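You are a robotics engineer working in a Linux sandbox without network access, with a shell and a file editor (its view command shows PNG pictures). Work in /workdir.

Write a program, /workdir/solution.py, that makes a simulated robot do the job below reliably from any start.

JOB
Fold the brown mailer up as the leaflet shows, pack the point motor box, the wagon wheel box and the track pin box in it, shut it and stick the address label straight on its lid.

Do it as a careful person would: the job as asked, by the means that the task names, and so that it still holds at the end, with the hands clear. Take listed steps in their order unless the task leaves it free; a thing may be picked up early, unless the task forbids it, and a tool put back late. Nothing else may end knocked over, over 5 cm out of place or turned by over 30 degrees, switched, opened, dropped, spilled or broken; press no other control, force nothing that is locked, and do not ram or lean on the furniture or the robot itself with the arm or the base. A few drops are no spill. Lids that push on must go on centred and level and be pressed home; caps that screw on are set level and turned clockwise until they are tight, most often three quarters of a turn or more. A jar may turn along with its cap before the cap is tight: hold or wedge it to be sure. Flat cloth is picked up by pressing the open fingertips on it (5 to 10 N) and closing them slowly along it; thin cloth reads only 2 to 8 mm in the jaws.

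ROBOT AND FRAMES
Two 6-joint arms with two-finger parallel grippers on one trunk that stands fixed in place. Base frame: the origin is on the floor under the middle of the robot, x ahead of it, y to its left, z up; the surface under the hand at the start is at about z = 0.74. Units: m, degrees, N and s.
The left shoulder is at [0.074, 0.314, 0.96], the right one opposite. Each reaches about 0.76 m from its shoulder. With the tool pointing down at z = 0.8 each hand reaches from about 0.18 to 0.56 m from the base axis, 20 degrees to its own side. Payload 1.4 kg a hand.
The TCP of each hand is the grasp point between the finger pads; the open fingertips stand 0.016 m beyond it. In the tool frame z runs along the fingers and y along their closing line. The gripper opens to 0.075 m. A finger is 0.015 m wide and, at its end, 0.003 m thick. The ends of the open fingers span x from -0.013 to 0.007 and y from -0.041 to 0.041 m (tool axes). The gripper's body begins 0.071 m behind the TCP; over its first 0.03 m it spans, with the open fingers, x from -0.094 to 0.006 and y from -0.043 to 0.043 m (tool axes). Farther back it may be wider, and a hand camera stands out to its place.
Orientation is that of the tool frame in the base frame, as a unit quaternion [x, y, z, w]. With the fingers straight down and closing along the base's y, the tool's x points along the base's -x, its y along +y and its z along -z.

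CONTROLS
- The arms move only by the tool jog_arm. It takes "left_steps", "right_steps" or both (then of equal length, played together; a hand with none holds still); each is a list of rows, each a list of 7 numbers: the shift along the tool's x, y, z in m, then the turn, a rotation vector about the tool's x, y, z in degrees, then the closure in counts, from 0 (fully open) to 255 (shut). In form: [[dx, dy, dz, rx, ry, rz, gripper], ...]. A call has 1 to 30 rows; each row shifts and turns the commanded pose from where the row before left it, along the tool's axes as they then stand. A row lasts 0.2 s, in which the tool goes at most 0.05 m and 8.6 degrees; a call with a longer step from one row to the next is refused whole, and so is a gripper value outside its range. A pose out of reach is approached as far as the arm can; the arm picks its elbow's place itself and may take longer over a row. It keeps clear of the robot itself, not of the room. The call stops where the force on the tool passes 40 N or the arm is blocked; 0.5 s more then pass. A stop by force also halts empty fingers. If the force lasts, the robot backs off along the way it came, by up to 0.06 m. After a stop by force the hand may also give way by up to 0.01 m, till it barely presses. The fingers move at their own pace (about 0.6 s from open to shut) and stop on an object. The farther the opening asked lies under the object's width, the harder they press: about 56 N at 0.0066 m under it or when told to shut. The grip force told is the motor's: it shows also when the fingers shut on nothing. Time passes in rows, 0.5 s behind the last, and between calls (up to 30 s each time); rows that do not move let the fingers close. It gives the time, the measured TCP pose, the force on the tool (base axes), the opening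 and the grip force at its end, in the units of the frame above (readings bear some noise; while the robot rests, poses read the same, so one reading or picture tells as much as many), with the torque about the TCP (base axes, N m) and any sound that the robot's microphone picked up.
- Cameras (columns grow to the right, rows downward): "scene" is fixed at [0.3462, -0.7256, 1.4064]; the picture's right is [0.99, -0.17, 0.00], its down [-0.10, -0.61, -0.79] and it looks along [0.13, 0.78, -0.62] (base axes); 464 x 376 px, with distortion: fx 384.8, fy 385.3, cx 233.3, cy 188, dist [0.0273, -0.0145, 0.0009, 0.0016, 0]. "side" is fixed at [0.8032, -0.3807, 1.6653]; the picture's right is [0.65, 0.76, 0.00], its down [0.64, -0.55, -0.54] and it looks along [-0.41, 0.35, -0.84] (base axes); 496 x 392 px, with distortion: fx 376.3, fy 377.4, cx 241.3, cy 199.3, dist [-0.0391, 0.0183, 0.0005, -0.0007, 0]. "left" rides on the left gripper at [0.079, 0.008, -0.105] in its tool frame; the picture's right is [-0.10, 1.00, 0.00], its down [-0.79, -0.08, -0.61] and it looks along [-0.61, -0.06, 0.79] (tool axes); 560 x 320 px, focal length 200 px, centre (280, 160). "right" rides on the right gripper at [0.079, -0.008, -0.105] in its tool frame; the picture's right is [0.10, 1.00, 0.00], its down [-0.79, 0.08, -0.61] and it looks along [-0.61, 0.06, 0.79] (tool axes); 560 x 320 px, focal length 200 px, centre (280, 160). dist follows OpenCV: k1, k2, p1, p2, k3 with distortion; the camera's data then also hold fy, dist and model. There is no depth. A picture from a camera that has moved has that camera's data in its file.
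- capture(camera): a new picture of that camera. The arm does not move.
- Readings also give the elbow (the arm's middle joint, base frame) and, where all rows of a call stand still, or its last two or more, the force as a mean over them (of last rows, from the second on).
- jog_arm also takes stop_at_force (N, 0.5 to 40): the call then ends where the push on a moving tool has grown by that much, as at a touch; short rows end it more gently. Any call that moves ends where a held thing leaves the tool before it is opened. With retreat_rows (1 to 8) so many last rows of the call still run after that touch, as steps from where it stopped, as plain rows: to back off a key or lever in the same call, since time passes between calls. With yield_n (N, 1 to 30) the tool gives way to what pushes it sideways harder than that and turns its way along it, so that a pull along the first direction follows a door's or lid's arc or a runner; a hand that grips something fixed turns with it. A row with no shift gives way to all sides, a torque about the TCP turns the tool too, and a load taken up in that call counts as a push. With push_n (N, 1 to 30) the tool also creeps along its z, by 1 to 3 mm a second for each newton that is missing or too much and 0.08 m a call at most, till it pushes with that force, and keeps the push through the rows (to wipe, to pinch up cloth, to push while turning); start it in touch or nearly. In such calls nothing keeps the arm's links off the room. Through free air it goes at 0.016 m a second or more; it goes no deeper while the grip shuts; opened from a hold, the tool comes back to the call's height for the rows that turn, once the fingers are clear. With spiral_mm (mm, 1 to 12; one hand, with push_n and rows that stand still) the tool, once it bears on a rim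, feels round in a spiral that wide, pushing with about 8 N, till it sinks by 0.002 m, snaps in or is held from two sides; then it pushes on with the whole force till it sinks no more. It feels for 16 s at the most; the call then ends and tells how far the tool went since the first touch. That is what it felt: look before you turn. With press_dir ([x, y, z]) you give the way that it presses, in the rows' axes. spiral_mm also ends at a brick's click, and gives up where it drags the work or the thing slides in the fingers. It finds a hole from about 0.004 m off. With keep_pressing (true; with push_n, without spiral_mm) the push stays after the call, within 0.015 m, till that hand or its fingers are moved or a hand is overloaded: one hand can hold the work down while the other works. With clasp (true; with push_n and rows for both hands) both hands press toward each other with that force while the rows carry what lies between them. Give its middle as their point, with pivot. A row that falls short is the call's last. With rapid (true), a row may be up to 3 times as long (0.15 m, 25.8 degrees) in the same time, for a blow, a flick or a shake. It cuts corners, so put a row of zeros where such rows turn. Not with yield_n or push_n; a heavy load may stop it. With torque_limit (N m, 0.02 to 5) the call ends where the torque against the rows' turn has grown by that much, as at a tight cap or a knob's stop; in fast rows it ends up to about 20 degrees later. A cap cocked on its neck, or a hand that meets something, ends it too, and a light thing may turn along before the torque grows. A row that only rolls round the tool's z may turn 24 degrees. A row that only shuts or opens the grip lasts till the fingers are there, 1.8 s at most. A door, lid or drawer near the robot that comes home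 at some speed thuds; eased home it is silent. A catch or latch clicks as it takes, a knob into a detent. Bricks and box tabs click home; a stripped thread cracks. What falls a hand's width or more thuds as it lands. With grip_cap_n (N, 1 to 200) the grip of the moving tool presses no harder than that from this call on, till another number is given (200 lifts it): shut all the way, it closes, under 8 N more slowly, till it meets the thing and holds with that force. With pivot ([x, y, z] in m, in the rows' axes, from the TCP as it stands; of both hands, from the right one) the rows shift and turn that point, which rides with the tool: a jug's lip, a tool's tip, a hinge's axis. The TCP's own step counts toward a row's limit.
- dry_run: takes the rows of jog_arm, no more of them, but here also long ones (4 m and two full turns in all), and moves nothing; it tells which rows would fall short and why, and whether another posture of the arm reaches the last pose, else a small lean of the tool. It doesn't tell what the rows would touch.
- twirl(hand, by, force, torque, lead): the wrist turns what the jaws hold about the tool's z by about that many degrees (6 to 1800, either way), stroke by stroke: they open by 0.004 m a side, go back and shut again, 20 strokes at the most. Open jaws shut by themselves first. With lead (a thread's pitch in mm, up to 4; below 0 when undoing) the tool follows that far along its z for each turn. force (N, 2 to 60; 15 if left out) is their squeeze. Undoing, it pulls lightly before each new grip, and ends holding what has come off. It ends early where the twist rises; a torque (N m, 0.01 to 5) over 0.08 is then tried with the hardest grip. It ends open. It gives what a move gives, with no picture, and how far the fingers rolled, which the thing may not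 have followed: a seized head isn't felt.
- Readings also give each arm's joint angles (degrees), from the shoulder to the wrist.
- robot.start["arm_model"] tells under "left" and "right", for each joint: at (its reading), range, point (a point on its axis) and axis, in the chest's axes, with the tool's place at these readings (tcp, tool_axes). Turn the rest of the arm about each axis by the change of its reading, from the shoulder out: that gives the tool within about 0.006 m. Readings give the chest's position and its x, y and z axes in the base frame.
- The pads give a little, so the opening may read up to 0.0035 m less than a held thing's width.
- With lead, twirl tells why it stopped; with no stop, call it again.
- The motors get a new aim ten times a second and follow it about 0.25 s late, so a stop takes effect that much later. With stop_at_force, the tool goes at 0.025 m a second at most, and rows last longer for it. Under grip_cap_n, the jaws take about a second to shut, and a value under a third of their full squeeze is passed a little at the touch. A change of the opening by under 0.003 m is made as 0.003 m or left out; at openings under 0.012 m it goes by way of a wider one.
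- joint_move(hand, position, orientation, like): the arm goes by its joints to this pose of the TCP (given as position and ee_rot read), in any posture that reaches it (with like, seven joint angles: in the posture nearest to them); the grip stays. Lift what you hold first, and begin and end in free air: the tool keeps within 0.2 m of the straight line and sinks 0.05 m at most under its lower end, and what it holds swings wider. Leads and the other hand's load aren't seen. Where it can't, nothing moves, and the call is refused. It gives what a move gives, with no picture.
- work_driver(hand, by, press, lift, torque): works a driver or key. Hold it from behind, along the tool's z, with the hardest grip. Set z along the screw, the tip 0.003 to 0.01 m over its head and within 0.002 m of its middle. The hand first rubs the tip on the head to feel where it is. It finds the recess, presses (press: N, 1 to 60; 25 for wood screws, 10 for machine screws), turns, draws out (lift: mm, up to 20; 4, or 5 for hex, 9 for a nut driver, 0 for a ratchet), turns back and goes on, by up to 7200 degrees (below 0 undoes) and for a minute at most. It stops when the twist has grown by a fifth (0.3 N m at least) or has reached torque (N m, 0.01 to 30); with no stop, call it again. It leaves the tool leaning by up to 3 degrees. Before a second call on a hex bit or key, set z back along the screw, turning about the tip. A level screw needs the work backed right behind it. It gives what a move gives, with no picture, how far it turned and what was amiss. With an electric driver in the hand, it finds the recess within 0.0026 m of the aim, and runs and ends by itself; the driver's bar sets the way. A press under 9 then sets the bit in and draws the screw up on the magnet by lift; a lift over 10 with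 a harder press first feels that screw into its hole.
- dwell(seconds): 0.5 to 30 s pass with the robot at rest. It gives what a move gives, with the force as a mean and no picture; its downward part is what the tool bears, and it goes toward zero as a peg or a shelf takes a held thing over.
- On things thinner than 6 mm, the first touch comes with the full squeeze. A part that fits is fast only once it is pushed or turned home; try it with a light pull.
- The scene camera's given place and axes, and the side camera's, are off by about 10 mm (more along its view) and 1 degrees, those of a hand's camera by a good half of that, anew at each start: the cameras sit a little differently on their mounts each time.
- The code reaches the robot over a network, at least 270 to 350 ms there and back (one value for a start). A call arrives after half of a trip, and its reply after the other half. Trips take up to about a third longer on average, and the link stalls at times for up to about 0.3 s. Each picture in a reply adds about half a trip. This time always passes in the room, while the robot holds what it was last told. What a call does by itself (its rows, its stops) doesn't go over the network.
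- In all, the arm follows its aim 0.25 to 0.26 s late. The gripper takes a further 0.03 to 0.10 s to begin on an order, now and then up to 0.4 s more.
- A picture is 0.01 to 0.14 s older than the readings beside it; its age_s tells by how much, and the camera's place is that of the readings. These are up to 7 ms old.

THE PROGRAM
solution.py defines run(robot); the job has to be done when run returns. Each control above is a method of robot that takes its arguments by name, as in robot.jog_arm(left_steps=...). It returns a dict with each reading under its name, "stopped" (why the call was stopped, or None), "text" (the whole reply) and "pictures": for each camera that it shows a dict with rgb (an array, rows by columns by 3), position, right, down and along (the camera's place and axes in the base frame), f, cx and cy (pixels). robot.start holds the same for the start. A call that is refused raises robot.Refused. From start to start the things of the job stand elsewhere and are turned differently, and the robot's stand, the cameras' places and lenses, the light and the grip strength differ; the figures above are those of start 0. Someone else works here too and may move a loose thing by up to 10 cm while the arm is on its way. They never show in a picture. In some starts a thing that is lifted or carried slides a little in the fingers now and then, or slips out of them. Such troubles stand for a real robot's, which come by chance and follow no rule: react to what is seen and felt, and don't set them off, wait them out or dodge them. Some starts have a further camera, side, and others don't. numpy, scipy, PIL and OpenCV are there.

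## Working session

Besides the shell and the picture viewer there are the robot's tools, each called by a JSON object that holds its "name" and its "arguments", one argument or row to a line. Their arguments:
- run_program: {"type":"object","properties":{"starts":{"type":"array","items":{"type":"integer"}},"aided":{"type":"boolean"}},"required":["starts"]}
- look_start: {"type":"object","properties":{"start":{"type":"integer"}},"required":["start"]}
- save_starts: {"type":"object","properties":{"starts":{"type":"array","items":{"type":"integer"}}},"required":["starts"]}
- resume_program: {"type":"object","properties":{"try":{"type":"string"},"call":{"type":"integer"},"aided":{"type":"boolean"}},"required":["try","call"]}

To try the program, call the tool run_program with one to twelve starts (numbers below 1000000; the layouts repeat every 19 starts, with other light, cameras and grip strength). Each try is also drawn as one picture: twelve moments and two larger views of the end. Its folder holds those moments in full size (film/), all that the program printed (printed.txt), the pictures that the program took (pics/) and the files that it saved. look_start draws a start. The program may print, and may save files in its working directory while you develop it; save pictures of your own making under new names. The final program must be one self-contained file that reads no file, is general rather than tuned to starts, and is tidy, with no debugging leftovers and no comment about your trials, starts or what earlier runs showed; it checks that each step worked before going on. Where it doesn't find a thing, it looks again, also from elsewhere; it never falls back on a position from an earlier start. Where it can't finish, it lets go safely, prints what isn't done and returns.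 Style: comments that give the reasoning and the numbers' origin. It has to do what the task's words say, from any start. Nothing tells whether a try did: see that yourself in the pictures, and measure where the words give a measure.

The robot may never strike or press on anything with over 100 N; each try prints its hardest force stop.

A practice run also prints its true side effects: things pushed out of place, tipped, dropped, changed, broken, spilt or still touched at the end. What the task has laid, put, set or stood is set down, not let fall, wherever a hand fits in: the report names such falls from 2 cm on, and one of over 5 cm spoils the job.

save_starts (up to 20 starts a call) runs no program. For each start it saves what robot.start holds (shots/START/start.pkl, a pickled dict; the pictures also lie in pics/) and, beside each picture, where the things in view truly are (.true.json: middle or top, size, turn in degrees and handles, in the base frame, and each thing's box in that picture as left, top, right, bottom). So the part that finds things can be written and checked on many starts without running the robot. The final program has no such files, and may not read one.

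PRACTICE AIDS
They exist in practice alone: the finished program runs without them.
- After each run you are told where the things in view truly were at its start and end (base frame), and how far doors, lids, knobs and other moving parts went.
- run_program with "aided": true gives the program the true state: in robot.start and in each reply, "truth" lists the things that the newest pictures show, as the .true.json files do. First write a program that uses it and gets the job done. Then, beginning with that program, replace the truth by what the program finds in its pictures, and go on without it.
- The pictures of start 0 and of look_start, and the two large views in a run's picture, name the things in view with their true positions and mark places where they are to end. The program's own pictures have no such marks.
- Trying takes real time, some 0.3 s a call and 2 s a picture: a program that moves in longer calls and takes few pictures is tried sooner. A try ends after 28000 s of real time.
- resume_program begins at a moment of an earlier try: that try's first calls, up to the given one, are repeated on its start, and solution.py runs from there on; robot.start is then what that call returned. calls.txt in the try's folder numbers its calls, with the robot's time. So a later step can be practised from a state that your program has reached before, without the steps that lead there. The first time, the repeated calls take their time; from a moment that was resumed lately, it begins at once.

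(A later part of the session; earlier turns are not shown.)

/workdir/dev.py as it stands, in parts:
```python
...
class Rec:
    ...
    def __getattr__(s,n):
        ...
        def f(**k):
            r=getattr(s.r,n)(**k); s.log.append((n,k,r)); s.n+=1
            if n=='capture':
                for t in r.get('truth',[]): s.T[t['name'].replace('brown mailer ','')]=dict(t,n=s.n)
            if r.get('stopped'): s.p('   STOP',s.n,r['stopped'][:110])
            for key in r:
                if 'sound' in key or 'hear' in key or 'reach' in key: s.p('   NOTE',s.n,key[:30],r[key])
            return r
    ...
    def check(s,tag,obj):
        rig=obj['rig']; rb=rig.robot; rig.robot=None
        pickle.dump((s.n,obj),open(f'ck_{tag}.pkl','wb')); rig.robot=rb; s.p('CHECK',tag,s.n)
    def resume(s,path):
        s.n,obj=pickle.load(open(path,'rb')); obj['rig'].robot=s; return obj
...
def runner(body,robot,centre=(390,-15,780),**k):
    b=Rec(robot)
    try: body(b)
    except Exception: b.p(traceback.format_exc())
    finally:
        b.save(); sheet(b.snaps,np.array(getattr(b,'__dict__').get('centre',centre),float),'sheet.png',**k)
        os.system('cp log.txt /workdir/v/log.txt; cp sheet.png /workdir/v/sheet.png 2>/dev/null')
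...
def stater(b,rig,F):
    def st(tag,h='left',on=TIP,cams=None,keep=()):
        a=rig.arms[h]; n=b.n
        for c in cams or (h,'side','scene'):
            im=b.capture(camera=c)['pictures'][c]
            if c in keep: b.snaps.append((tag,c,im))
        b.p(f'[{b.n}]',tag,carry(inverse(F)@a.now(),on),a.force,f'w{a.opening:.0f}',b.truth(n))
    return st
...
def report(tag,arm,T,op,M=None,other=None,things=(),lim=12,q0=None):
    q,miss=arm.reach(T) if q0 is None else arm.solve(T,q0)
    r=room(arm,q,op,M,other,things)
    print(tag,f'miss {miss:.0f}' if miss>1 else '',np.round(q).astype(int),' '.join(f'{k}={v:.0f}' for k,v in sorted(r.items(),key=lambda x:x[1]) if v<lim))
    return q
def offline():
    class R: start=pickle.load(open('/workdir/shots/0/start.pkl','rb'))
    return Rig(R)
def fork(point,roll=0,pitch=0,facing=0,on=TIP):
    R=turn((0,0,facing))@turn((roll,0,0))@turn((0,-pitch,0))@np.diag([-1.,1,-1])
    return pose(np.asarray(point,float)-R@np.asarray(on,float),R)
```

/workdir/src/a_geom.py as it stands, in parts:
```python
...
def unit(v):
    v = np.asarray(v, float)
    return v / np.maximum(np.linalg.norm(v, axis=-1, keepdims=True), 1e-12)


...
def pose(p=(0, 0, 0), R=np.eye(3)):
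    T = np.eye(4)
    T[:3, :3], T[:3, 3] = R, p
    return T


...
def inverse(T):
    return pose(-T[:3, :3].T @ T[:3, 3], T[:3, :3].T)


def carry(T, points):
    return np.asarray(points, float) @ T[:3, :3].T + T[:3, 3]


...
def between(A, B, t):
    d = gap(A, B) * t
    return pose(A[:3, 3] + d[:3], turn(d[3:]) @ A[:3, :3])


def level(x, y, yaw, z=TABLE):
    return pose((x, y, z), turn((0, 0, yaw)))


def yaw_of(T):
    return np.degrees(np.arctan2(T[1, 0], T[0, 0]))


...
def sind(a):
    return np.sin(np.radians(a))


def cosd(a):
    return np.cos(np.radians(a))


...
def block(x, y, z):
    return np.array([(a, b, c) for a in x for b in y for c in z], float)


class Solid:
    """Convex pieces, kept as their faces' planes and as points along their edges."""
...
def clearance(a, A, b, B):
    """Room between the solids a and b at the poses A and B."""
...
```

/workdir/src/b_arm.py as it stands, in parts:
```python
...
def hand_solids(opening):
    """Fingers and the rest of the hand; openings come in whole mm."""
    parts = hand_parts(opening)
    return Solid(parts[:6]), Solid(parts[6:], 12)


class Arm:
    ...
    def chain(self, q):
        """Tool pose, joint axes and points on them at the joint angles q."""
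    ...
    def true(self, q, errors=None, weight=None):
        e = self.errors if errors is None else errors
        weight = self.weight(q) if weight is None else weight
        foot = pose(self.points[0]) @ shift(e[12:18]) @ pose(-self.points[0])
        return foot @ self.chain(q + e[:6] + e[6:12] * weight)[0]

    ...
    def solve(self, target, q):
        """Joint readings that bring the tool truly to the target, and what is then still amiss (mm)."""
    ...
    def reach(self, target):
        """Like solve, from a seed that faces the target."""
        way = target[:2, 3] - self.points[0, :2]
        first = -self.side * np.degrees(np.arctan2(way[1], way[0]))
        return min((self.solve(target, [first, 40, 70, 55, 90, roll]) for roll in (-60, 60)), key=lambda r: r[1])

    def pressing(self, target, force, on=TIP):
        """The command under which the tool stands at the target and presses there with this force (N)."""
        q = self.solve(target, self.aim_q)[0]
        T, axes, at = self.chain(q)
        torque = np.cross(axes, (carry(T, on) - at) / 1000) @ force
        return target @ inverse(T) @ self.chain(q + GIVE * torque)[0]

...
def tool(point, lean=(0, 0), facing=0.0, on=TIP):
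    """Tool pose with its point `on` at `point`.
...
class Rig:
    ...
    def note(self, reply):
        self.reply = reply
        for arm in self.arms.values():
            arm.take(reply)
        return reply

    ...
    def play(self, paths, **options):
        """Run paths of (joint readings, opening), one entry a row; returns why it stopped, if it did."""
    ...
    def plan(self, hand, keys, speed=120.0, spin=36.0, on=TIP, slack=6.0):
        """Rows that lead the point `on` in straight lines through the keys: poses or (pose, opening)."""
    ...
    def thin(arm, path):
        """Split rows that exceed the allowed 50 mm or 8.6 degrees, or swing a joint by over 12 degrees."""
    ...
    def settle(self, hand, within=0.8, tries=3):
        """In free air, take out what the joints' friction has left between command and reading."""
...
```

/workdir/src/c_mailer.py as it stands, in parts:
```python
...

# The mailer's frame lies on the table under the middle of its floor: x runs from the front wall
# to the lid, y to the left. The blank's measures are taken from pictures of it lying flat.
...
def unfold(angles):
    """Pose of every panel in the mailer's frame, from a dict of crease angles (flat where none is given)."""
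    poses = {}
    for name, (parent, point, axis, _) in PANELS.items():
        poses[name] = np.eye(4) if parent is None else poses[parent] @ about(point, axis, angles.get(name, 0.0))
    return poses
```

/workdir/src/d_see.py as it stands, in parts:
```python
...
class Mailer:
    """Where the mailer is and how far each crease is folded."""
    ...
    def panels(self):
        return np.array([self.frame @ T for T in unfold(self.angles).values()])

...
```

View /workdir/v/a.png

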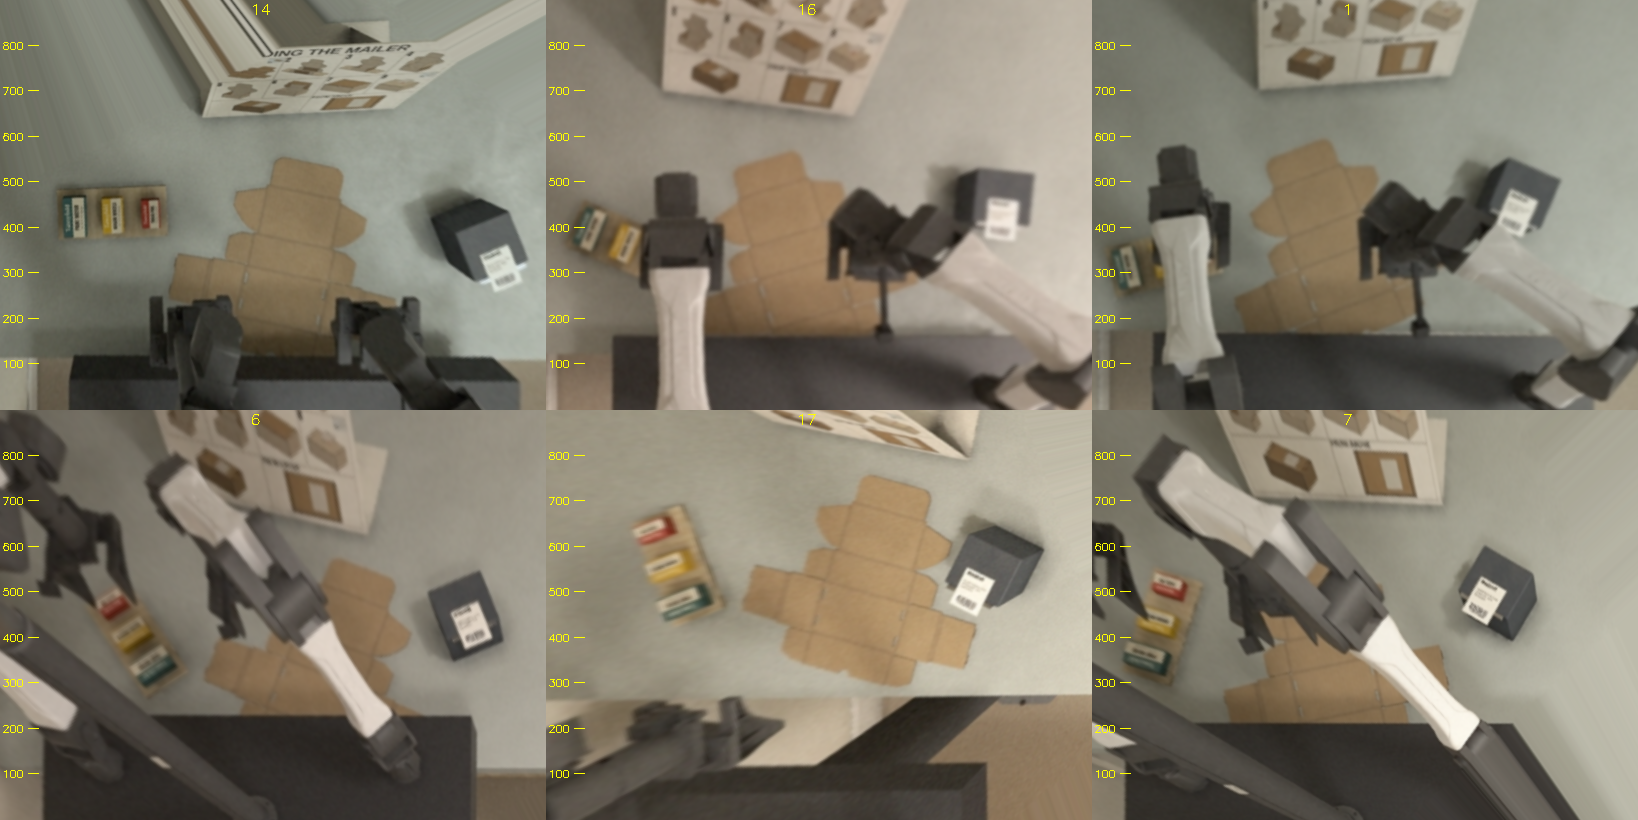

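```bash
cd /workdir
cat > src/e_room.py <<'EOF'


# ---------------------------------------------------------------- keeping clear

# The stand that carries the arms, measured in the fixed cameras' pictures; it overhangs the table.
STAND = Solid([block((-100, 170), (-430, 430), (850, 880))], 25)


class Posture:
    """An arm at given joint readings, with what is needed to measure its room."""

    def __init__(self, arm, q=None, opening=None):
        self.q = arm.aim_q if q is None else q
        self.tool = arm.true(self.q)
        self.solids = hand_solids(int(round(arm.grip if opening is None else opening)))
        self.balls, self.radii = arm.links(self.q)

    def from_body(self, solid, T, first=0):
        """Room between a solid and all of the arm but its fingers."""
        links = solid.distance(carry(inverse(T), self.balls[first:])) - self.radii[first:]
        return min(links.min(), clearance(self.solids[1], self.tool, solid, T))

    def from_fingers(self, solid, T):
        return clearance(self.solids[0], self.tool, solid, T)

    def from_arm(self, other):
        links = np.linalg.norm(self.balls[:, None] - other.balls, axis=2) - self.radii[:, None] - other.radii
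        mine = [min(self.from_body(s, other.tool), self.from_fingers(s, other.tool)) for s in other.solids]
        theirs = [(s.distance(carry(inverse(self.tool), other.balls)) - other.radii).min() for s in self.solids]
        return min(links.min(), *mine, *theirs)

    def room(self, things, other=None):
        """Room to everything, by name; a name that starts with "fingers" is the fingers' room."""
        lowest = [carry(self.tool, s.points)[:, 2].min() for s in self.solids]
        out = {"fingers table": lowest[0] - TABLE, "table": min(lowest[1], (self.balls[:, 2] - self.radii).min()) - TABLE,
               "stand": min(self.from_body(STAND, np.eye(4), 8), self.from_fingers(STAND, np.eye(4)))}
        for name, (solid, T) in things.items():
            out[name], out["fingers " + name] = self.from_body(solid, T), self.from_fingers(solid, T)
        if other:
            out["other arm"] = self.from_arm(other)
        return out


def other_hand(hand):
    return HANDS[hand == "left"]


def panels_of(mailer):
    return {name: (SLABS[name], T) for name, T in zip(PANELS, mailer.panels())}


def route(arm, goal, opening, things, other, margin=20.0):
    """Joint readings that lead through free air from where the arm is to the goal's, or None."""
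    def room(q):
        return np.array(list(Posture(arm, q, opening).room(things, other).values()))

    start, ends = arm.aim_q, [room(arm.aim_q), room(goal)]

    def free(a, b):
        """Near its ends a route may be as tight as they are; from there the margin grows."""
        count = int(np.ceil(max(abs(b - a) @ [1, 1, 0.8, 0.4, 0.3, 0.2] / 3, 1)))    # steps of 25 mm at most
        for i in sorted(range(1, count + 1), key=lambda i: -(i & -i)):
            q = a + (b - a) * i / count
            far = [abs(q - end) @ [1, 1, 0.8, 0.4, 0.3, 0.2] for end in (start, goal)]
            if (room(q) < np.minimum(margin, np.minimum(ends[0] + 0.4 * far[0], ends[1] + 0.4 * far[1]) - 2)).any():
                return False
        return True

    def way_out(q):
        """Postures that are reached from q by drawing the hand up or back."""
        T, found = arm.true(q), [[q]]
        for way in (UP, -T[:3, 2], unit(UP + (0, arm.side, 0))):
            path = [q]
            for distance in (40, 100, 170, 250):
                to = arm.solve(pose(way * distance) @ T, path[-1])[0]
                if not free(path[-1], to):
                    break
                path = path + [to]
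                found.append(path)
        return found

    if free(start, goal):
        return [goal]
    pairs = sorted(((a, b) for b in way_out(goal) for a in way_out(start)), key=lambda p: len(p[0]) + len(p[1]))
    aside = arm.reach(tool((300, 330 * arm.side, 1030)))[0]
    for via in ([], [aside]):
        for a, b in pairs:
            between_ = [a[-1], *via, b[-1]]
            if all(free(p, q) for p, q in zip(between_, between_[1:])):
                return a[1:] + via + b[::-1]
    return None
EOF
python3 - <<'EOF'
import re
p='/workdir/src/e_room.py'; s=open(p).read()
s=s.replace("""    pairs = sorted(((a, b) for b in way_out(goal) for a in way_out(start)), key=lambda p: len(p[0]) + len(p[1]))
""","""    outs, ins = way_out(start), way_out(goal)
    pairs = sorted(((a, b) for a in outs for b in ins), key=lambda p: len(p[0]) + len(p[1]))
""")
open(p,'w').write(s)
EOF
cat > ops.py <<'EOF'
from dev import *
TN={'front wall':'front','back wall':'back','lid':'lid','tuck flap':'tuck','tuck':'tuck','lid tuck':'tuck'}
for _h in HANDS: TN.update({f'{_h} front ear':f'{_h} front ear',f'{_h} back ear':f'{_h} back ear',f'{_h} outer wall':f'{_h} outer',f'{_h} wall top':f'{_h} top',f'{_h} inner wall':f'{_h} inner',f'{_h} lid wing':f'{_h} wing'})
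def tight(r,lim=12): return ' '.join(f'{k}={v:.0f}' for k,v in sorted(r.items(),key=lambda x:x[1]) if v<lim)
class Ops:
    def __init__(s,b,o):
        s.b=b; s.o=o; s.rig=o['rig']; s.F=o.get('F',o['M'].frame); s.z0=1.2; s.A=o.setdefault('A',{}); s.things={}
    def st(s,tag,h,on=TIP,cams=None,keep=()):
        stater(s.b,s.rig,s.F)(tag,h,on,cams or (h,),keep); s.angles()
    def angles(s):
        for n,t in s.b.T.items():
            if 'now' in t: s.A[TN[n]]=t['now']
    def world(s): return {**panels_of(Mailer(s.F,s.A)),**s.things}
    def room(s,h,T=None,w=None,A=None,q0=None):
        a=s.rig.arms[h]; q,miss=(a.aim_q,0) if T is None else a.reach(T) if q0 is None else a.solve(T,q0)
        r=Posture(a,q,w).room({**panels_of(Mailer(s.F,{**s.A,**(A or {})})),**s.things},Posture(s.rig.arms[other_hand(h)]))
        if miss>1: r['MISS']=-miss
        return r
    def travel(s,h,T,w=None):
        a=s.rig.arms[h]; q,miss=a.reach(T); assert miss<15,f'travel miss {miss}'
        w=a.grip if w is None else w
        way=route(a,q,max(w,a.grip),s.world(),Posture(s.rig.arms[other_hand(h)]))
        assert way,'no route '+tight(s.room(h,T,w))
        r=s.rig.play({h:s.rig.thin(a,[(p,w) for p in way])}); assert not r,r
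    def W(s,h,T,f,on=TIP,G=None): return s.rig.arms[h].pressing(T,(s.F if G is None else G)[:3,:3]@f,on)
    def park(s,h,w=None): s.travel(h,tool((320,380*SIDE[h],950)),w)
    def hold(s,h,x,y,f=(0,0,-28),lean=None,facing=0):
        k=SIDE[h]; T=lambda z:s.F@tool((x,y,z),lean or (12,-k*30),facing)
        s.travel(h,T(25),0); s.rig.go(h,T(12)); s.rig.go(h,s.W(h,T(3),(0,0,-8)),s.W(h,T(3),f),speed=30)
    def lift(s,h,dz=25):
        a=s.rig.arms[h]; s.rig.go(h,a.now(),pose((0,0,dz))@a.now(),slack=30)
    def both(s,L,R,speed=60,**k):
        p={h:s.rig.plan(h,keys,speed) for h,keys in zip(HANDS,(L,R))}; return s.rig.play(p,**k)
    def slide(s,goal,spots=((30,80),(30,-80)),f=9,lean=(15,20)):
        T=lambda F,h,z:F@tool((*spots[HANDS.index(h)],z),(lean[0],-SIDE[h]*lean[1]),0)
        for h in HANDS: s.travel(h,T(s.F,h,20),0); s.rig.settle(h)
        P=lambda F,h:s.W(h,T(F,h,3),(0,0,-f)); s.both(*[[P(s.F,h)] for h in HANDS],speed=30)
        for h in HANDS: s.st('down',h)
        n=int(np.linalg.norm(gap(s.F,goal)[:3])/10+abs(gap(s.F,goal)[5])/3+2)
        for i in range(1):
            s.both(*[[P(between(s.F,goal,t),h) for t in np.linspace(0,1,n)[1:]] for h in HANDS])
        for h in HANDS: s.st('slid',h)
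        s.both(*[[s.rig.arms[h].now(),pose((0,0,25))@s.rig.arms[h].now()] for h in HANDS]); s.st('up','left',cams=('side',)); s.sync()
    def peel(s,h,G,k,r,top=40,f=10,w=50,pitch=0,l=10,name=None,slow=False):
        """G: frame on the crease; the flap lies toward k*y"""
        rig=s.rig; ON=np.array([3,w/2*k,16.])
        P=lambda y,z,l=l: G@fork((0,k*y,z),-k*l,pitch,0,ON)
        W=lambda T,fy,fz: s.W(h,T,(0,k*fy,fz),ON,G)
        s.travel(h,P(r+7,12),w); rig.settle(h)
        rig.go(h,W(P(r+6,1),0,-9),speed=20,on=ON)
        z0=carry(inverse(G)@rig.arms[h].now(),ON)[2]+0.13*rig.arms[h].force[2]
        rig.go(h,W(P(r,z0),-f,-9),speed=30,on=ON)
        A=lambda a,f=f,t=1: W(P(r*cosd(a),z0+r*sind(a),l+a*.15),-f*cosd(a)-t*sind(a),-f*sind(a)+t*cosd(a))
        rig.go(h,A(0,t=0),A(3),speed=10,on=ON); rig.go(h,*[A(a) for a in np.linspace(7,top,4)],speed=25,on=ON); s.st('peel',h,ON)
        if slow: rig.go(h,A(top/2,t=0),A(2,6,0),P(r+10,12),speed=25,on=ON)
        else: rig.go(h,A(top-12,3),P(r+15,r*sind(top-12)+5),speed=40,on=ON)
        s.st('  off',h,ON)
    def fold(s,h,G,k,r,top=170,w=50,wait=1,f=2,r1=None,pitch=(0,0)):
        rig=s.rig; ON=np.array([3,w/2*k,16.]); r1=r1 or r-12
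        P=lambda y,z,l,p=pitch[0]: G@fork((0,k*y,z+s.z0),-k*l,p,0,ON)
        def B(a):
            u=np.interp(a,(0,30,60),(r-6,r-10,r1))
            return s.W(h,P(u*cosd(a)+1.5*sind(a),1.5+u*sind(a)-1.5*cosd(a),np.interp(a,(0,60,150),(30,25,0)),np.interp(a,(0,150),pitch)),(0,-k*sind(a)*f,cosd(a)*f),ON,G)
        s.travel(h,P(r+10,15,28),w); rig.go(h,P(r+8,1,28),P(r-6,1,28),on=ON,speed=60)
        rig.go(h,*[B(a) for a in np.linspace(20,top,11)],on=ON,speed=60); rig.note(s.b.dwell(seconds=wait)); s.st('fold',h,ON)
        rig.go(h,*[B(a) for a in np.linspace(top,.6*top-20,5)],on=ON,speed=80); T=rig.arms[h].true(rig.arms[h].aim_q)
        rig.go(h,pose((0,0,60))@T,slack=20); s.st('  off',h,ON)
    def sync(s):
        m=s.b.T['brown mailer']; F0=s.o['M'].frame
        s.F=s.o['F']=level(F0[0,3]+m['centre'][0]*1000-381,F0[1,3]+m['centre'][1]*1000+15,yaw_of(F0)+m['yaw']+89); return s.F
class Off(Ops):
    def __init__(s,F,A=None):
        s.rig=offline(); s.F=F; s.A=A or {}; s.things={}
    def put(s,h,T,w=0):
        a=s.rig.arms[h]; a.aim_q,m=a.reach(T); a.grip=w; return m
EOF
grep -oh '"name": "[^"]*"' shots/*/pics/*.true.json | sort | uniq -c
python3 - <<'EOF'
import sys; sys.path.insert(0,'/workdir')
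from ops import *
s=Off(level(425,-15,0),{'left back ear':89,'right back ear':89}); k=-1
for hold in (((30,-45),(5,38),40),((30,-70),(5,38),40),((30,-70),(15,30),20),((20,-160),(10,20),0)):
  s.put('left',tool((320,380,950))); T=s.F@tool((*hold[0],3),hold[1],hold[2]); print(hold,tight(s.room('right',T,0),20)); s.put('right',T)
  for y in (-24,0,35):
    G=s.F@level(-56.5,y,-90,0); ON=np.array([3,-25,16.])
    out=[]
    for a,l,p,r in ((0,20,0,80),(0,28,10,82),(60,25,15,58),(110,12,20,58),(155,0,25,58)):
        r_=s.room('left',G@fork((0,k*r*cosd(a),2+r*sind(a)),-k*l,p,0,ON),50,{'front':a}); out.append(tight({n:v for n,v in r_.items() if 'fingers' not in n},18))
    print('  ',y,' | '.join(out))
EOF
```

```text
     76 "name": "address label"
     56 "name": "brown mailer back wall"
     60 "name": "brown mailer front wall"
     76 "name": "brown mailer inside"
     48 "name": "brown mailer left back ear"
     52 "name": "brown mailer left front ear"
     36 "name": "brown mailer left inner wall"
      4 "name": "brown mailer left lid wing"
     56 "name": "brown mailer left outer wall"
     32 "name": "brown mailer left wall top"
     12 "name": "brown mailer lid"
     60 "name": "brown mailer right back ear"
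     60 "name": "brown mailer right front ear"
     56 "name": "brown mailer right inner wall"
     16 "name": "brown mailer right lid wing"
     68 "name": "brown mailer right outer wall"
     68 "name": "brown mailer right wall top"
     76 "name": "brown mailer"
     24 "name": "label feeder"
     24 "name": "order board"
     76 "name": "point motor box"
     76 "name": "track pin box"
     76 "name": "wagon wheel box"
((30, -45), (5, 38), 40) fingers floor=-1 fingers table=-0 fingers right back ear=7 right back ear=14 fingers back=15
   -24  | stand=10 | other arm=10 | other arm=-27 | other arm=-20
   0  | stand=10 | other arm=11 | other arm=-16 | other arm=-10
   35  | stand=10 | other arm=11 | other arm=-6 | other arm=2
((30, -70), (5, 38), 40) fingers floor=-1 fingers right back ear=-1 fingers table=-0 fingers right outer=9 fingers back=16
   -24  | stand=10 | other arm=12 | other arm=-17 | other arm=-8
   0  | stand=10 | other arm=12 | other arm=-8 | other arm=-5
   35  | stand=10 | other arm=13 | other arm=7 | other arm=12
((30, -70), (15, 30), 20) fingers floor=-1 fingers right back ear=-1 fingers table=0 fingers right outer=11 fingers back=15
   -24  | stand=10 | other arm=3 | other arm=-24 | other arm=-13
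   0  | stand=10 | other arm=3 | other arm=-10 | other arm=-12
   35  | stand=10 | other arm=3 | other arm=-1 | other arm=6
((20, -160), (10, 20), 0) fingers right outer=-1 fingers table=1 fingers right top=3 fingers right inner=9
   -24  | stand=10 |  | other arm=4 | other arm=10
   0  | stand=10 | other arm=14 | other arm=14 | 
   35  | stand=10 | other arm=18 |  | 
```

```bash
cd /workdir && cat > solution.py <<'EOF'
import sys; sys.path.insert(0,'/workdir')
from ops import *
def body(b):
    o=b.resume('/workdir/runs/028_start0/ck_ears.pkl'); s=Ops(b,o); rig=s.rig; s.st('s','left',cams=('side',)); F=s.sync(); s.A.update({'left back ear':89,'right back ear':89})
    s.slide(level(F[0,3]+48,F[1,3],0),spots=((0,120),(0,-120))); F=s.F
    s.park('left'); s.hold('right',35,-25,(-5,0,-30),(5,38),55); G=F@level(-56.5,-24,-90,0); h='left'
    for top,l in ((10,10),(24,20),(10,10),(24,20)):
        s.peel(h,G,-1,72.6,top,11,l=l,slow=True)
        if s.A['front']>4: break
    assert s.A['front']>3
    s.lift('right'); s.park('left'); F=s.sync(); s.hold('right',20,-160,(0,0,-28),(10,20),0)
    s.fold(h,F@level(-56.5,20,-90,0),-1,72.6,top=155,f=2,r1=58,pitch=(10,25),w=50)
    s.st('front','left',cams=('left','side','scene'),keep=('side','left')); F=s.sync()
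    b.check('front',o)
    aw=b.T['front wall']['now']; assert aw>60
    def ear(h,top=160):
        k=SIDE[h]; n=h+' front ear'
        def P(a,r=48,u=36):
            U=unfold({'front':aw,n:a})[n]
            return s.F@fork(carry(U,(-56.5-r,k*(90+u),-5)),0,0,0)
        a0=b.T[n]['now']
        s.travel(h,P(a0-25),0); s.st('behind',h,keep=(h,))
        for t in (45,90,top):
            rig.go(h,*[P(a) for a in np.linspace(a0,t,6)],speed=60); a0=t; s.st(f'ear{t}',h)
        rig.go(h,*[P(a) for a in np.linspace(top,60,5)],pose((0,0,70))@P(60)); s.st('off',h,keep=(h,))
    ear('left'); s.lift('right'); s.park('left'); s.park('right')
    s.hold('left',20,160,(0,0,-28),(10,-20),0); ear('right'); s.lift('left'); s.park('right'); s.park('left')
    s.st('end','left',cams=('side','scene'),keep=('side','scene')); s.sync()
    b.check('ears',o)
def run(robot): runner(body,robot,centre=(430,-15,780),size=250)
EOF
```

```text
(no output)
```

{"name": "resume_program", "arguments": {
  "try": "028_start0",
  "call": 179,
  "aided": true
}}

```text
start 0: the program ran to its end; ended at 313 s after 21 calls; force stops 0; side effects: parcel is still touched; picture: runs/036_start0/film.png
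truly, at the start (base frame, m): brown mailer middle [0.381, -0.015, 0.741], turned -89.0 degrees; point motor box middle [0.573, 0.393, 0.754], turned -5.0 degrees; brown mailer inside top [0.385, -0.015, 0.743], turned -89.0 degrees; wagon wheel box middle [0.565, 0.311, 0.754], turned -5.0 degrees; track pin box middle [0.557, 0.229, 0.754], turned -5.0 degrees; address label middle [0.507, -0.368, 0.815], turned -97.0 degrees; brown mailer right front ear middle [0.291, -0.131, 0.741], turned to -0.0 degrees (shut 90.0, open 0.0); brown mailer front wall middle [0.288, -0.016, 0.741], turned to 0.0 degrees (shut 90.0, open 0.0); brown mailer right outer wall middle [0.382, -0.145, 0.741], turned to -0.0 degrees (shut 90.0, open 0.0); brown mailer right wall top middle [0.383, -0.185, 0.741], turned to 0.0 degrees (shut 90.0, open 0.0); brown mailer right inner wall middle [0.383, -0.224, 0.741], turned to 0.0 degrees (shut 90.0, open 0.0); brown mailer right back ear middle [0.474, -0.13, 0.741], turned to 0.0 degrees (shut 90.0, open 0.0); brown mailer back wall middle [0.474, -0.014, 0.741], turned to -0.0 degrees (shut 90.0, open 0.0); brown mailer left front ear middle [0.288, 0.099, 0.741], turned to -0.0 degrees (shut 90.0, open 0.0); brown mailer left outer wall middle [0.38, 0.115, 0.741], turned to -0.0 degrees (shut 90.0, open 0.0); brown mailer left back ear middle [0.472, 0.101, 0.741], turned to 0.0 degrees (shut 90.0, open 0.0)
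truly, at the end (base frame, m): brown mailer middle [0.384, -0.014, 0.741], turned -89.0 degrees; point motor box middle [0.573, 0.393, 0.754], turned -5.0 degrees; brown mailer inside top [0.388, -0.014, 0.743], turned -89.0 degrees; wagon wheel box middle [0.565, 0.311, 0.754], turned -5.0 degrees; track pin box middle [0.557, 0.229, 0.754], turned -5.0 degrees; address label middle [0.507, -0.368, 0.815], turned -97.0 degrees; brown mailer back wall middle [0.477, -0.013, 0.741], turned to 0.0 degrees (shut 90.0, open 0.0); brown mailer right back ear middle [0.477, -0.103, 0.767], turned to 88.8 degrees (shut 90.0, open 0.0); brown mailer right outer wall middle [0.386, -0.144, 0.742], turned to 0.0 degrees (shut 90.0, open 0.0); brown mailer front wall middle [0.291, -0.015, 0.742], turned to 0.2 degrees (shut 90.0, open 0.0); brown mailer left back ear middle [0.475, 0.078, 0.767], turned to 88.2 degrees (shut 90.0, open 0.0); brown mailer right wall top middle [0.386, -0.184, 0.742], turned to 0.8 degrees (shut 90.0, open 0.0); brown mailer right front ear middle [0.294, -0.13, 0.742], turned to 0.1 degrees (shut 90.0, open 0.0); brown mailer lid middle [0.569, -0.012, 0.742], turned to 0.0 degrees (shut 90.0, open 0.0); brown mailer left outer wall middle [0.383, 0.116, 0.742], turned to 0.1 degrees (shut 90.0, open 0.0); brown mailer right lid wing middle [0.569, -0.121, 0.742], turned to 0.1 degrees (shut 90.0, open 0.0)
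truly, parts that move: brown mailer right front ear turns from 90 (shut) to 0 (open) degrees: -0 at the start, -0 to 0.1 on the way, 0.1 at the end; brown mailer front wall turns from 90 (shut) to 0 (open) degrees: 0 at the start, 0 to 0.2 on the way, 0.2 at the end; brown mailer right outer wall turns from 90 (shut) to 0 (open) degrees: -0 at the start, -0 to -0 on the way, 0 at the end; brown mailer right wall top turns from 90 (shut) to 0 (open) degrees: 0 at the start, 0 to 0.8 on the way, 0.8 at the end; brown mailer right inner wall turns from 90 (shut) to 0 (open) degrees: 0 at the start, 0 to 0 on the way, 0 at the end; brown mailer right back ear turns from 90 (shut) to 0 (open) degrees: 0 at the start, 0 to 88.9 on the way, 88.8 at the end; brown mailer back wall turns from 90 (shut) to 0 (open) degrees: -0 at the start, -0 to -0 on the way, 0 at the end; brown mailer left front ear turns from 90 (shut) to 0 (open) degrees: -0 at the start, -0 to 0.1 on the way, 0.1 at the end
```

```bash
cd /workdir && cat v/log.txt
```

```text
[180] s [-60.  395.1 210.3] [1.4 0.9 0. ] w0 M=[379, -14, 741],1,t0
[190] down [ -4.2 122.8   2.7] [-1.2  6.1 20.1] w0 LBear=88 RBear=89 M=[379, -14, 741],1,t0
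[191] down [  -4.2 -123.4    3. ] [-0.7 -3.8 14.6] w0 LBear=88 RBear=89 M=[379, -14, 741],1,t0
[193] slid [  4.8 124.1   2.2] [-8.2  4.3 19.3] w0 LBear=88 RBear=89 M=[384, -14, 741],1,t0
[194] slid [   4.2 -124.4    1.8] [-7.2 -4.2 17.1] w0 LBear=88 RBear=89 M=[384, -14, 741],1,t0
[196] up [  5.1 122.   24.4] [-0.3 -0.2 -1.4] w0 LBear=88 RBear=89 M=[384, -14, 742],1,t0
Traceback (most recent call last):
  File "/workdir/dev.py", line 55, in runner
    try: body(b)
         ~~~~^^^
  File "solution.py", line 8, in body
    s.peel(h,G,-1,72.6,top,11,l=l,slow=True)
    ~~~~~~^^^^^^^^^^^^^^^^^^^^^^^^^^^^^^^^^^
  File "/workdir/ops.py", line 49, in peel
    s.travel(h,P(r+7,12),w); rig.settle(h)
    ~~~~~~~~^^^^^^^^^^^^^^^
  File "/workdir/ops.py", line 23, in travel
    assert way,'no route '+tight(s.room(h,T,w))
           ^^^
AssertionError: no route fingers front=9 fingers table=12
```

```bash
cd /workdir && python3 - <<'EOF'
p='/workdir/src/e_room.py'; s=open(p).read()
s=s.replace("""    start, ends = arm.aim_q, [room(arm.aim_q), room(goal)]
""","""    start, ends = arm.aim_q, [room(arm.aim_q), room(goal)]
    # The robot guards itself against its stand and its other arm, so there the margin only has to spare a refusal.
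    margin = np.array([{"stand": 0, "other arm": 10}.get(n, margin) for n in Posture(arm).room(things, other)])
""")
s=s.replace("for way in (UP, -T[:3, 2], unit(UP + (0, arm.side, 0))):","for way in (UP, -T[:3, 2], unit(UP + (0, arm.side, 0)), unit(UP + (0.5, 0.5 * arm.side, 0))):")
open(p,'w').write(s)
p='/workdir/ops.py'; s=open(p).read()
a=s.index("    def slide("); z=s.index("    def peel(")
s=s[:a]+'''    def slide(s,goal,spots=((30,80),(30,-80)),lean=(15,15)):
        rig=s.rig; arms=[rig.arms[h] for h in HANDS]
        T=lambda F,h,z:F@tool((*spots[HANDS.index(h)],z),(lean[0],-SIDE[h]*lean[1]),0)
        for h in HANDS: s.travel(h,T(s.F,h,15),0); rig.settle(h)
        s.both(*[[T(s.F,h,0)] for h in HANDS],speed=20)
        for h in HANDS: s.st('down',h)
        z=[carry(inverse(s.F)@a.now(),TIP) for a in arms]; aim=[T(s.F,h,0) for h in HANDS]
        want=[carry(goal,p) for p in z]
        for i in range(5):
            miss=[(w-carry(a.now(),TIP))*(1,1,0) for w,a in zip(want,arms)]
            if max(map(np.linalg.norm,miss))<1.5: break
            aim=[pose(m)@t for m,t in zip(miss,aim)]
            s.both(*[[t] for t in aim],speed=50)
            for h in HANDS: s.st('slid',h)
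        s.both(*[[a.now(),pose((0,0,25))@a.now()] for a in arms]); s.st('up','left',cams=('side',)); s.sync()
'''+s[z:]
open(p,'w').write(s)
EOF
```

```text
(no output)
```

{"name": "resume_program", "arguments": {
  "try": "028_start0",
  "call": 179,
  "aided": true
}}

```text
start 0: the program ran to its end; ended at 321 s after 32 calls; force stops 0; side effects: parcel is still touched; picture: runs/037_start0/film.png
truly, at the start (base frame, m): brown mailer middle [0.381, -0.015, 0.741], turned -89.0 degrees; point motor box middle [0.573, 0.393, 0.754], turned -5.0 degrees; brown mailer inside top [0.385, -0.015, 0.743], turned -89.0 degrees; wagon wheel box middle [0.565, 0.311, 0.754], turned -5.0 degrees; track pin box middle [0.557, 0.229, 0.754], turned -5.0 degrees; address label middle [0.507, -0.368, 0.815], turned -97.0 degrees; brown mailer right front ear middle [0.291, -0.131, 0.741], turned to -0.0 degrees (shut 90.0, open 0.0); brown mailer front wall middle [0.288, -0.016, 0.741], turned to 0.0 degrees (shut 90.0, open 0.0); brown mailer right outer wall middle [0.382, -0.145, 0.741], turned to -0.0 degrees (shut 90.0, open 0.0); brown mailer right wall top middle [0.383, -0.185, 0.741], turned to 0.0 degrees (shut 90.0, open 0.0); brown mailer right inner wall middle [0.383, -0.224, 0.741], turned to 0.0 degrees (shut 90.0, open 0.0); brown mailer right back ear middle [0.474, -0.13, 0.741], turned to 0.0 degrees (shut 90.0, open 0.0); brown mailer back wall middle [0.474, -0.014, 0.741], turned to -0.0 degrees (shut 90.0, open 0.0); brown mailer left front ear middle [0.288, 0.099, 0.741], turned to -0.0 degrees (shut 90.0, open 0.0); brown mailer left outer wall middle [0.38, 0.115, 0.741], turned to -0.0 degrees (shut 90.0,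 open 0.0); brown mailer left back ear middle [0.472, 0.101, 0.741], turned to 0.0 degrees (shut 90.0, open 0.0)
truly, at the end (base frame, m): brown mailer middle [0.421, -0.014, 0.741], turned -88.0 degrees; point motor box middle [0.573, 0.393, 0.754], turned -5.0 degrees; brown mailer inside top [0.425, -0.014, 0.743], turned -88.0 degrees; wagon wheel box middle [0.565, 0.311, 0.754], turned -5.0 degrees; track pin box middle [0.557, 0.229, 0.754], turned -5.0 degrees; address label middle [0.507, -0.368, 0.815], turned -97.0 degrees; brown mailer back wall middle [0.515, -0.012, 0.741], turned to 0.0 degrees (shut 90.0, open 0.0); brown mailer right back ear middle [0.516, -0.102, 0.767], turned to 88.7 degrees (shut 90.0, open 0.0); brown mailer right outer wall middle [0.425, -0.144, 0.742], turned to 0.0 degrees (shut 90.0, open 0.0); brown mailer front wall middle [0.329, -0.017, 0.742], turned to 0.2 degrees (shut 90.0, open 0.0); brown mailer left back ear middle [0.51, 0.079, 0.767], turned to 88.2 degrees (shut 90.0, open 0.0); brown mailer right wall top middle [0.426, -0.184, 0.742], turned to 0.9 degrees (shut 90.0, open 0.0); brown mailer right front ear middle [0.333, -0.132, 0.742], turned to 0.1 degrees (shut 90.0, open 0.0); brown mailer lid middle [0.606, -0.009, 0.742], turned to 0.0 degrees (shut 90.0, open 0.0); brown mailer right lid wing middle [0.608, -0.118, 0.742], turned to 0.1 degrees (shut 90.0, open 0.0); brown mailer left outer wall middle [0.418, 0.115, 0.742], turned to 0.0 degrees (shut 90.0, open 0.0)
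truly, parts that move: brown mailer right front ear turns from 90 (shut) to 0 (open) degrees: -0 at the start, -0 to 0.1 on the way, 0.1 at the end; brown mailer front wall turns from 90 (shut) to 0 (open) degrees: 0 at the start, 0 to 0.2 on the way, 0.2 at the end; brown mailer right outer wall turns from 90 (shut) to 0 (open) degrees: -0 at the start, -0 to -0 on the way, 0 at the end; brown mailer right wall top turns from 90 (shut) to 0 (open) degrees: 0 at the start, 0 to 0.9 on the way, 0.9 at the end; brown mailer right inner wall turns from 90 (shut) to 0 (open) degrees: 0 at the start, -0.1 to 0 on the way, -0 at the end; brown mailer right back ear turns from 90 (shut) to 0 (open) degrees: 0 at the start, 0 to 88.9 on the way, 88.7 at the end; brown mailer back wall turns from 90 (shut) to 0 (open) degrees: -0 at the start, -0 to -0 on the way, 0 at the end; brown mailer left front ear turns from 90 (shut) to 0 (open) degrees: -0 at the start, -0 to 0.1 on the way, 0.1 at the end
```

```bash
cd /workdir && cat v/log.txt
```

```text
[180] s [-60.  395.1 210.3] [1.4 0.9 0. ] w0 M=[379, -14, 741],1,t0
[189] down [ -0.9 119.2   3.1] [-2.8  4.8 15.6] w0 LBear=88 RBear=89 M=[379, -14, 741],1,t0
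[190] down [   0.2 -119.3    3.2] [-3.  -3.8 12.2] w0 LBear=88 RBear=89 M=[379, -14, 741],1,t0
[192] slid [ 16.6 119.8   2.9] [-6.5  2.7 12.9] w0 LWtop=1 LBear=88 RBear=89 M=[393, -14, 741],1,t0
[193] slid [  19.5 -120.8    2.6] [-5.4 -3.4 14. ] w0 LWtop=1 LBear=88 RBear=89 M=[393, -14, 741],1,t0
[195] slid [ 45.3 118.8   2.9] [-7.5  4.9 16.8] w0 LWtop=1 LBear=88 RBear=89 M=[421, -14, 741],2,t0
[196] slid [  51.7 -118.9    2.5] [-6.1 -2.1 13.7] w0 LWtop=1 LBear=88 RBear=89 M=[421, -14, 741],2,t0
[198] slid [ 45.9 119.5   2.9] [-8.6  3.8 15.8] w0 LWtop=1 LBear=88 RBear=89 M=[421, -14, 741],2,t0
[199] slid [  51.4 -118.5    2.7] [-4.4 -2.7 15.6] w0 LWtop=1 LBear=88 RBear=89 M=[421, -14, 741],2,t0
[201] slid [ 46.1 119.4   2.9] [-8.4  2.6 14.9] w0 LWtop=1 LBear=88 RBear=89 M=[421, -14, 741],2,t0
[202] slid [  51.3 -118.5    3.2] [-2.4 -2.6 15.7] w0 LWtop=1 LBear=88 RBear=89 M=[421, -14, 741],2,t0
[204] slid [ 46.2 119.4   2.7] [-9.1  4.4 17. ] w0 LWtop=1 LBear=88 RBear=89 M=[421, -14, 741],2,t0
[205] slid [  51.2 -118.3    3.3] [-2.3 -3.1 13.5] w0 LWtop=1 LBear=88 RBear=89 M=[421, -14, 741],2,t0
[207] up [ 45.5 117.2  23.7] [-0.5 -0.8  0.1] w0 LWtop=1 LBear=88 RBear=89 M=[421, -15, 742],2,t0
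Traceback (most recent call last):
  File "/workdir/dev.py", line 55, in runner
    try: body(b)
         ~~~~^^^
  File "solution.py", line 8, in body
    s.peel(h,G,-1,72.6,top,11,l=l,slow=True)
    ~~~~~~^^^^^^^^^^^^^^^^^^^^^^^^^^^^^^^^^^
  File "/workdir/ops.py", line 54, in peel
    s.travel(h,P(r+7,12),w); rig.settle(h)
    ~~~~~~~~^^^^^^^^^^^^^^^
  File "/workdir/ops.py", line 23, in travel
    assert way,'no route '+tight(s.room(h,T,w))
           ^^^
AssertionError: no route other arm=4 fingers front=9 fingers table=12
```

```bash
cd /workdir && python3 - <<'EOF'
p='/workdir/ops.py'; s=open(p).read()
s=s.replace("s.both(*[[T(s.F,h,0)] for h in HANDS],speed=20)","s.both(*[[T(s.F,h,2.5)] for h in HANDS],speed=20)").replace("aim=[T(s.F,h,0) for h in HANDS]","aim=[T(s.F,h,2.5) for h in HANDS]")
s=s.replace("        for i in range(5):\n            miss=","        for i in range(3):\n            miss=").replace("            for h in HANDS: s.st('slid',h)\n","")
s=s.replace("s.st('up','left',cams=('side',)); s.sync()","s.st('up','left',cams=('side',)); s.F=goal; s.sync()")
s=s.replace("""        stater(s.b,s.rig,s.F)(tag""","""        if s.dry: print(tag,tight(s.worst,10)); s.worst={}; return
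        stater(s.b,s.rig,s.F)(tag""")
s=s.replace("s.A=o.setdefault('A',{}); s.things={}","""s.A=o.setdefault('A',{}); s.things={}
        s.dry=isinstance(b,Dry); s.worst={}
        if s.dry: s.rig.play=s.fake; s.rig.note=lambda r:None
    def fake(s,paths,**k):
        for i in range(max(map(len,paths.values()))):
            for h,p in paths.items():
                a=s.rig.arms[h]; a.q,a.grip=p[min(i,len(p)-1)]; a.aim_q=a.q; a.opening=a.grip; a.command=a.read=a.chain(a.q)[0]; a.force=np.zeros(3)
            for h in paths:
                for n,v in s.room(h).items():
                    if 'fingers' not in n: s.worst[n]=min(v,s.worst.get(n,99))
    def expect(s,**A):
        if s.dry: s.A.update({k.replace('_',' '):v for k,v in A.items()})""")
s=s.replace("    def sync(s):\n","    def sync(s):\n        if s.dry: return s.F\n")
s+='''class Dry:
    n=0
    def p(s,*a): print(*a)
    def resume(s,path): return pickle.load(open(path,'rb'))[1]
    def __getattr__(s,n): return lambda *a,**k:None
'''
open(p,'w').write(s)
EOF
python3 - <<'EOF'
import sys; sys.path.insert(0,'/workdir')
from ops import *
import itertools
s=Off(level(425,-15,0),{'left back ear':89,'right back ear':89,'back':49}); k=-1; res=[]
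L=s.rig.arms['left']; R=s.rig.arms['right']
for y,dy,pitch in ((-25,0,10),(-25,30,10),(0,30,10)):
  G=s.F@level(-56.5,y+dy,-90,0); ON=np.array([3,-25,16.])
  Ps=[Posture(L,L.reach(G@fork((0,-76,z),l,pitch,0,ON))[0],50) for l,z in ((10,2),(20,2),(22,30))]
  res=[]
  for x,lx,ly,fa in itertools.product((25,45),(-10,0,10,20),(20,35,50),(-30,0,30,60,90,120)):
    q,m=R.reach(s.F@tool((x,y,3),(lx,ly),fa))
    if m>1: continue
    P=Posture(R,q,0); r={n:v for n,v in P.room(s.world()).items() if n not in('fingers floor','fingers table','fingers back')}; r['other']=min(P.from_arm(p) for p in Ps)
    res.append((round(min(r.values())),x,lx,ly,fa,tight(r,25)))
  print(y,dy,pitch,[round(p.room({})['stand']) for p in Ps]); [print('  ',r) for r in sorted(res)[::-1][:5]]
EOF
```

```text
-25 0 10 [54, 42, 35]
   (21, 25, 0, 20, 90, 'other=21')
   (21, 25, -10, 20, 90, 'lid=21 back=22 right back ear=23')
   (17, 45, 0, 20, 90, 'lid=17 back=18 right wing=24')
   (12, 45, 10, 20, 90, 'other=12')
   (11, 45, 0, 20, 120, 'right wing=11 fingers right back ear=21 other=21 right back ear=22 back=25')
-25 30 10 [53, 42, 35]
   (25, 45, 10, 20, 90, '')
   (25, 25, 0, 20, 90, '')
   (21, 25, -10, 20, 90, 'lid=21 back=22 right back ear=23')
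   (17, 45, 0, 20, 90, 'lid=17 back=18 right wing=24')
   (13, 25, 10, 20, 90, 'other=13')
0 30 10 [54, 42, 35]
   (25, 25, 10, 20, 60, '')
   (24, 45, 10, 20, 60, 'right back ear=24')
   (22, 25, 0, 20, 60, 'lid=22 back=23 right back ear=24')
   (17, 25, 10, 35, 90, 'other=17 right back ear=22')
   (17, 25, 0, 35, 90, 'right back ear=17')
```

```bash
cd /workdir && cat > solution.py <<'EOF'
import sys; sys.path.insert(0,'/workdir')
from ops import *
def body(b):
    o=b.resume('/workdir/runs/028_start0/ck_ears.pkl'); s=Ops(b,o); rig=s.rig; s.st('s','left',cams=('side',)); F=s.sync(); s.A.update({'left back ear':89,'right back ear':89})
    s.slide(level(F[0,3]+48,F[1,3],0),spots=((0,120),(0,-120))); F=s.F
    s.park('left'); s.hold('right',25,-25,(-5,0,-30),(0,20),90); G=F@level(-56.5,-15,-90,0); h='left'
    for top,l in ((10,10),(24,20),(10,10),(24,20)):
        s.peel(h,G,-1,72.6,top,11,l=l,slow=True,pitch=8); s.expect(front=6)
        if s.A['front']>4: break
    assert s.A['front']>3
    s.lift('right'); s.park('left'); F=s.sync(); s.hold('right',20,-160,(0,0,-28),(10,20),0)
    s.fold(h,F@level(-56.5,20,-90,0),-1,72.6,top=155,f=2,r1=58,pitch=(10,25),w=50); s.expect(front=87)
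    s.st('front','left',cams=('left','side','scene'),keep=('side','left')); F=s.sync()
    b.check('front',o)
    aw=s.A['front']; assert aw>60
    def ear(h,top=160):
        k=SIDE[h]; n=h+' front ear'
        def P(a,r=48,u=36):
            U=unfold({'front':aw,n:a})[n]
            return s.F@fork(carry(U,(-56.5-r,k*(90+u),-5)),0,0,0)
        a0=s.A.get(n,0)
        s.travel(h,P(a0-25),0); s.st('behind',h,keep=(h,))
        for t in (45,90,top):
            rig.go(h,*[P(a) for a in np.linspace(a0,t,6)],speed=60); a0=t; s.st(f'ear{t}',h)
        rig.go(h,*[P(a) for a in np.linspace(top,60,5)],pose((0,0,70))@P(60)); s.st('off',h,keep=(h,)); s.expect(**{n:90})
    ear('left'); s.lift('right'); s.park('left'); s.park('right')
    s.hold('left',20,160,(0,0,-28),(10,-20),0); ear('right'); s.lift('left'); s.park('right'); s.park('left')
    s.st('end','left',cams=('side','scene'),keep=('side','scene')); s.sync()
    b.check('ears',o)
def run(robot): runner(body,robot,centre=(430,-15,780),size=250)
if __name__=='__main__': body(Dry())
EOF
time python3 solution.py
```

```text
s 
down 
down 
up Traceback (most recent call last):
  File "/workdir/solution.py", line 31, in <module>
    if __name__=='__main__': body(Dry())
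                             ~~~~^^^^^^^
  File "/workdir/solution.py", line 8, in body
    s.peel(h,G,-1,72.6,top,11,l=l,slow=True,pitch=8); s.expect(front=6)
    ~~~~~~^^^^^^^^^^^^^^^^^^^^^^^^^^^^^^^^^^^^^^^^^^
  File "/workdir/ops.py", line 65, in peel
    s.travel(h,P(r+7,12),w); rig.settle(h)
    ~~~~~~~~^^^^^^^^^^^^^^^
  File "/workdir/ops.py", line 35, in travel
    assert way,'no route '+tight(s.room(h,T,w))
           ^^^
AssertionError: no route other arm=-2 fingers front=8 fingers table=11

real	0m2.885s
user	0m2.881s
sys	0m0.094s
```

```bash
cd /workdir && python3 - <<'EOF'
p='/workdir/ops.py'; s=open(p).read()
a=s.index("    def hold("); z=s.index("    def lift(")
s=s[:a]+'''    def postures(s,h,keys,w):
        a=s.rig.arms[h]; q=a.reach(keys[0])[0]; out=[]
        for T in keys: q=a.solve(T,q)[0]; out.append(Posture(a,q,w))
        return out
    def hold(s,h,spots,f=(0,0,-28),against=(),A=()):
        k=SIDE[h]; a=s.rig.arms[h]; res=[]; ws=[s.world()]+[{**panels_of(Mailer(s.F,{**s.A,**x}))} for x in A]
        for (x,y),lx,ly,fa in itertools.product(spots,(-5,10),(10,25,40),(0,30,60,90)):
            T=s.F@tool((x,y,3),(lx,-k*ly),-k*fa); q,m=a.reach(T)
            if m>1: continue
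            q0=a.aim_q; a.aim_q=q; Ps=[Posture(a,q,0),Posture(a,a.solve(s.W(h,T,f),q)[0],0)]; a.aim_q=q0
            r={}
            for w in ws:
                for n,v in Ps[0].room(w).items():
                    if not(n.startswith('fingers') and (n=='fingers table' or abs(w[n[8:]][1][2,2]-1)<.01)): r[n]=min(v,r.get(n,99))
            r['other']=min([P.from_arm(p) for p in against for P in Ps],default=99)
            res.append((min(*r.values(),30)-ly/20,x,y,lx,ly,fa,tight(r,25)))
        best=max(res); s.b.p('hold',h,*best); _,x,y,lx,ly,fa,_=best
        T=lambda z:s.F@tool((x,y,z),(lx,-k*ly),-k*fa)
        s.travel(h,T(15),0); s.rig.settle(h); s.rig.go(h,s.W(h,T(3),(0,0,-8)),s.W(h,T(3),f),speed=30)
'''+s[z:]
s=s.replace("from dev import *\n","from dev import *\nimport itertools\n",1)
open(p,'w').write(s)
p='/workdir/solution.py'; s=open(p).read()
s=s.replace("s.park('left'); s.hold('right',25,-25,(-5,0,-30),(0,20),90); G=F@level(-56.5,-15,-90,0); h='left'",
"""G=F@level(-56.5,0,-90,0); h='left'; ON=np.array([3,-25,16.])
    s.park('left'); s.hold('right',[(40,-25)],(-4,0,-28),s.postures(h,[G@fork((0,-y,z),l,8,0,ON) for y,l,z in ((78,10,2),(55,3,2),(50,15,30))],50))""")
s=s.replace("s.hold('right',20,-160,(0,0,-28),(10,20),0)","s.hold('right',[(30,-160)],(0,0,-25),s.postures(h,[G@fork((-20,-58*cosd(a),58*sind(a)),l,p,0,ON) for a,l,p in ((60,25,15),(110,12,20),(155,0,25))],50),[{'front':120},{'front':150}])")
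s=s.replace("s.hold('left',20,160,(0,0,-28),(10,-20),0)","s.hold('left',[(30,160)],(0,0,-25))")
open(p,'w').write(s)
EOF
time python3 solution.py
```

```text
s 
down 
down 
up 
hold right 6.767449403555602 40 -25 -5 25 60 right back ear=8 other=9 fingers right back ear=15Traceback (most recent call last):
  File "/workdir/solution.py", line 32, in <module>
    if __name__=='__main__': body(Dry())
                             ~~~~^^^^^^^
  File "/workdir/solution.py", line 9, in body
    s.peel(h,G,-1,72.6,top,11,l=l,slow=True,pitch=8); s.expect(front=6)
    ~~~~~~^^^^^^^^^^^^^^^^^^^^^^^^^^^^^^^^^^^^^^^^^^
  File "/workdir/ops.py", line 82, in peel
    s.travel(h,P(r+7,12),w); rig.settle(h)
    ~~~~~~~~^^^^^^^^^^^^^^^
  File "/workdir/ops.py", line 36, in travel
    assert way,'no route '+tight(s.room(h,T,w))
           ^^^
AssertionError: no route fingers front=8 fingers table=11

real	0m4.769s
user	0m4.824s
sys	0m0.071s
```

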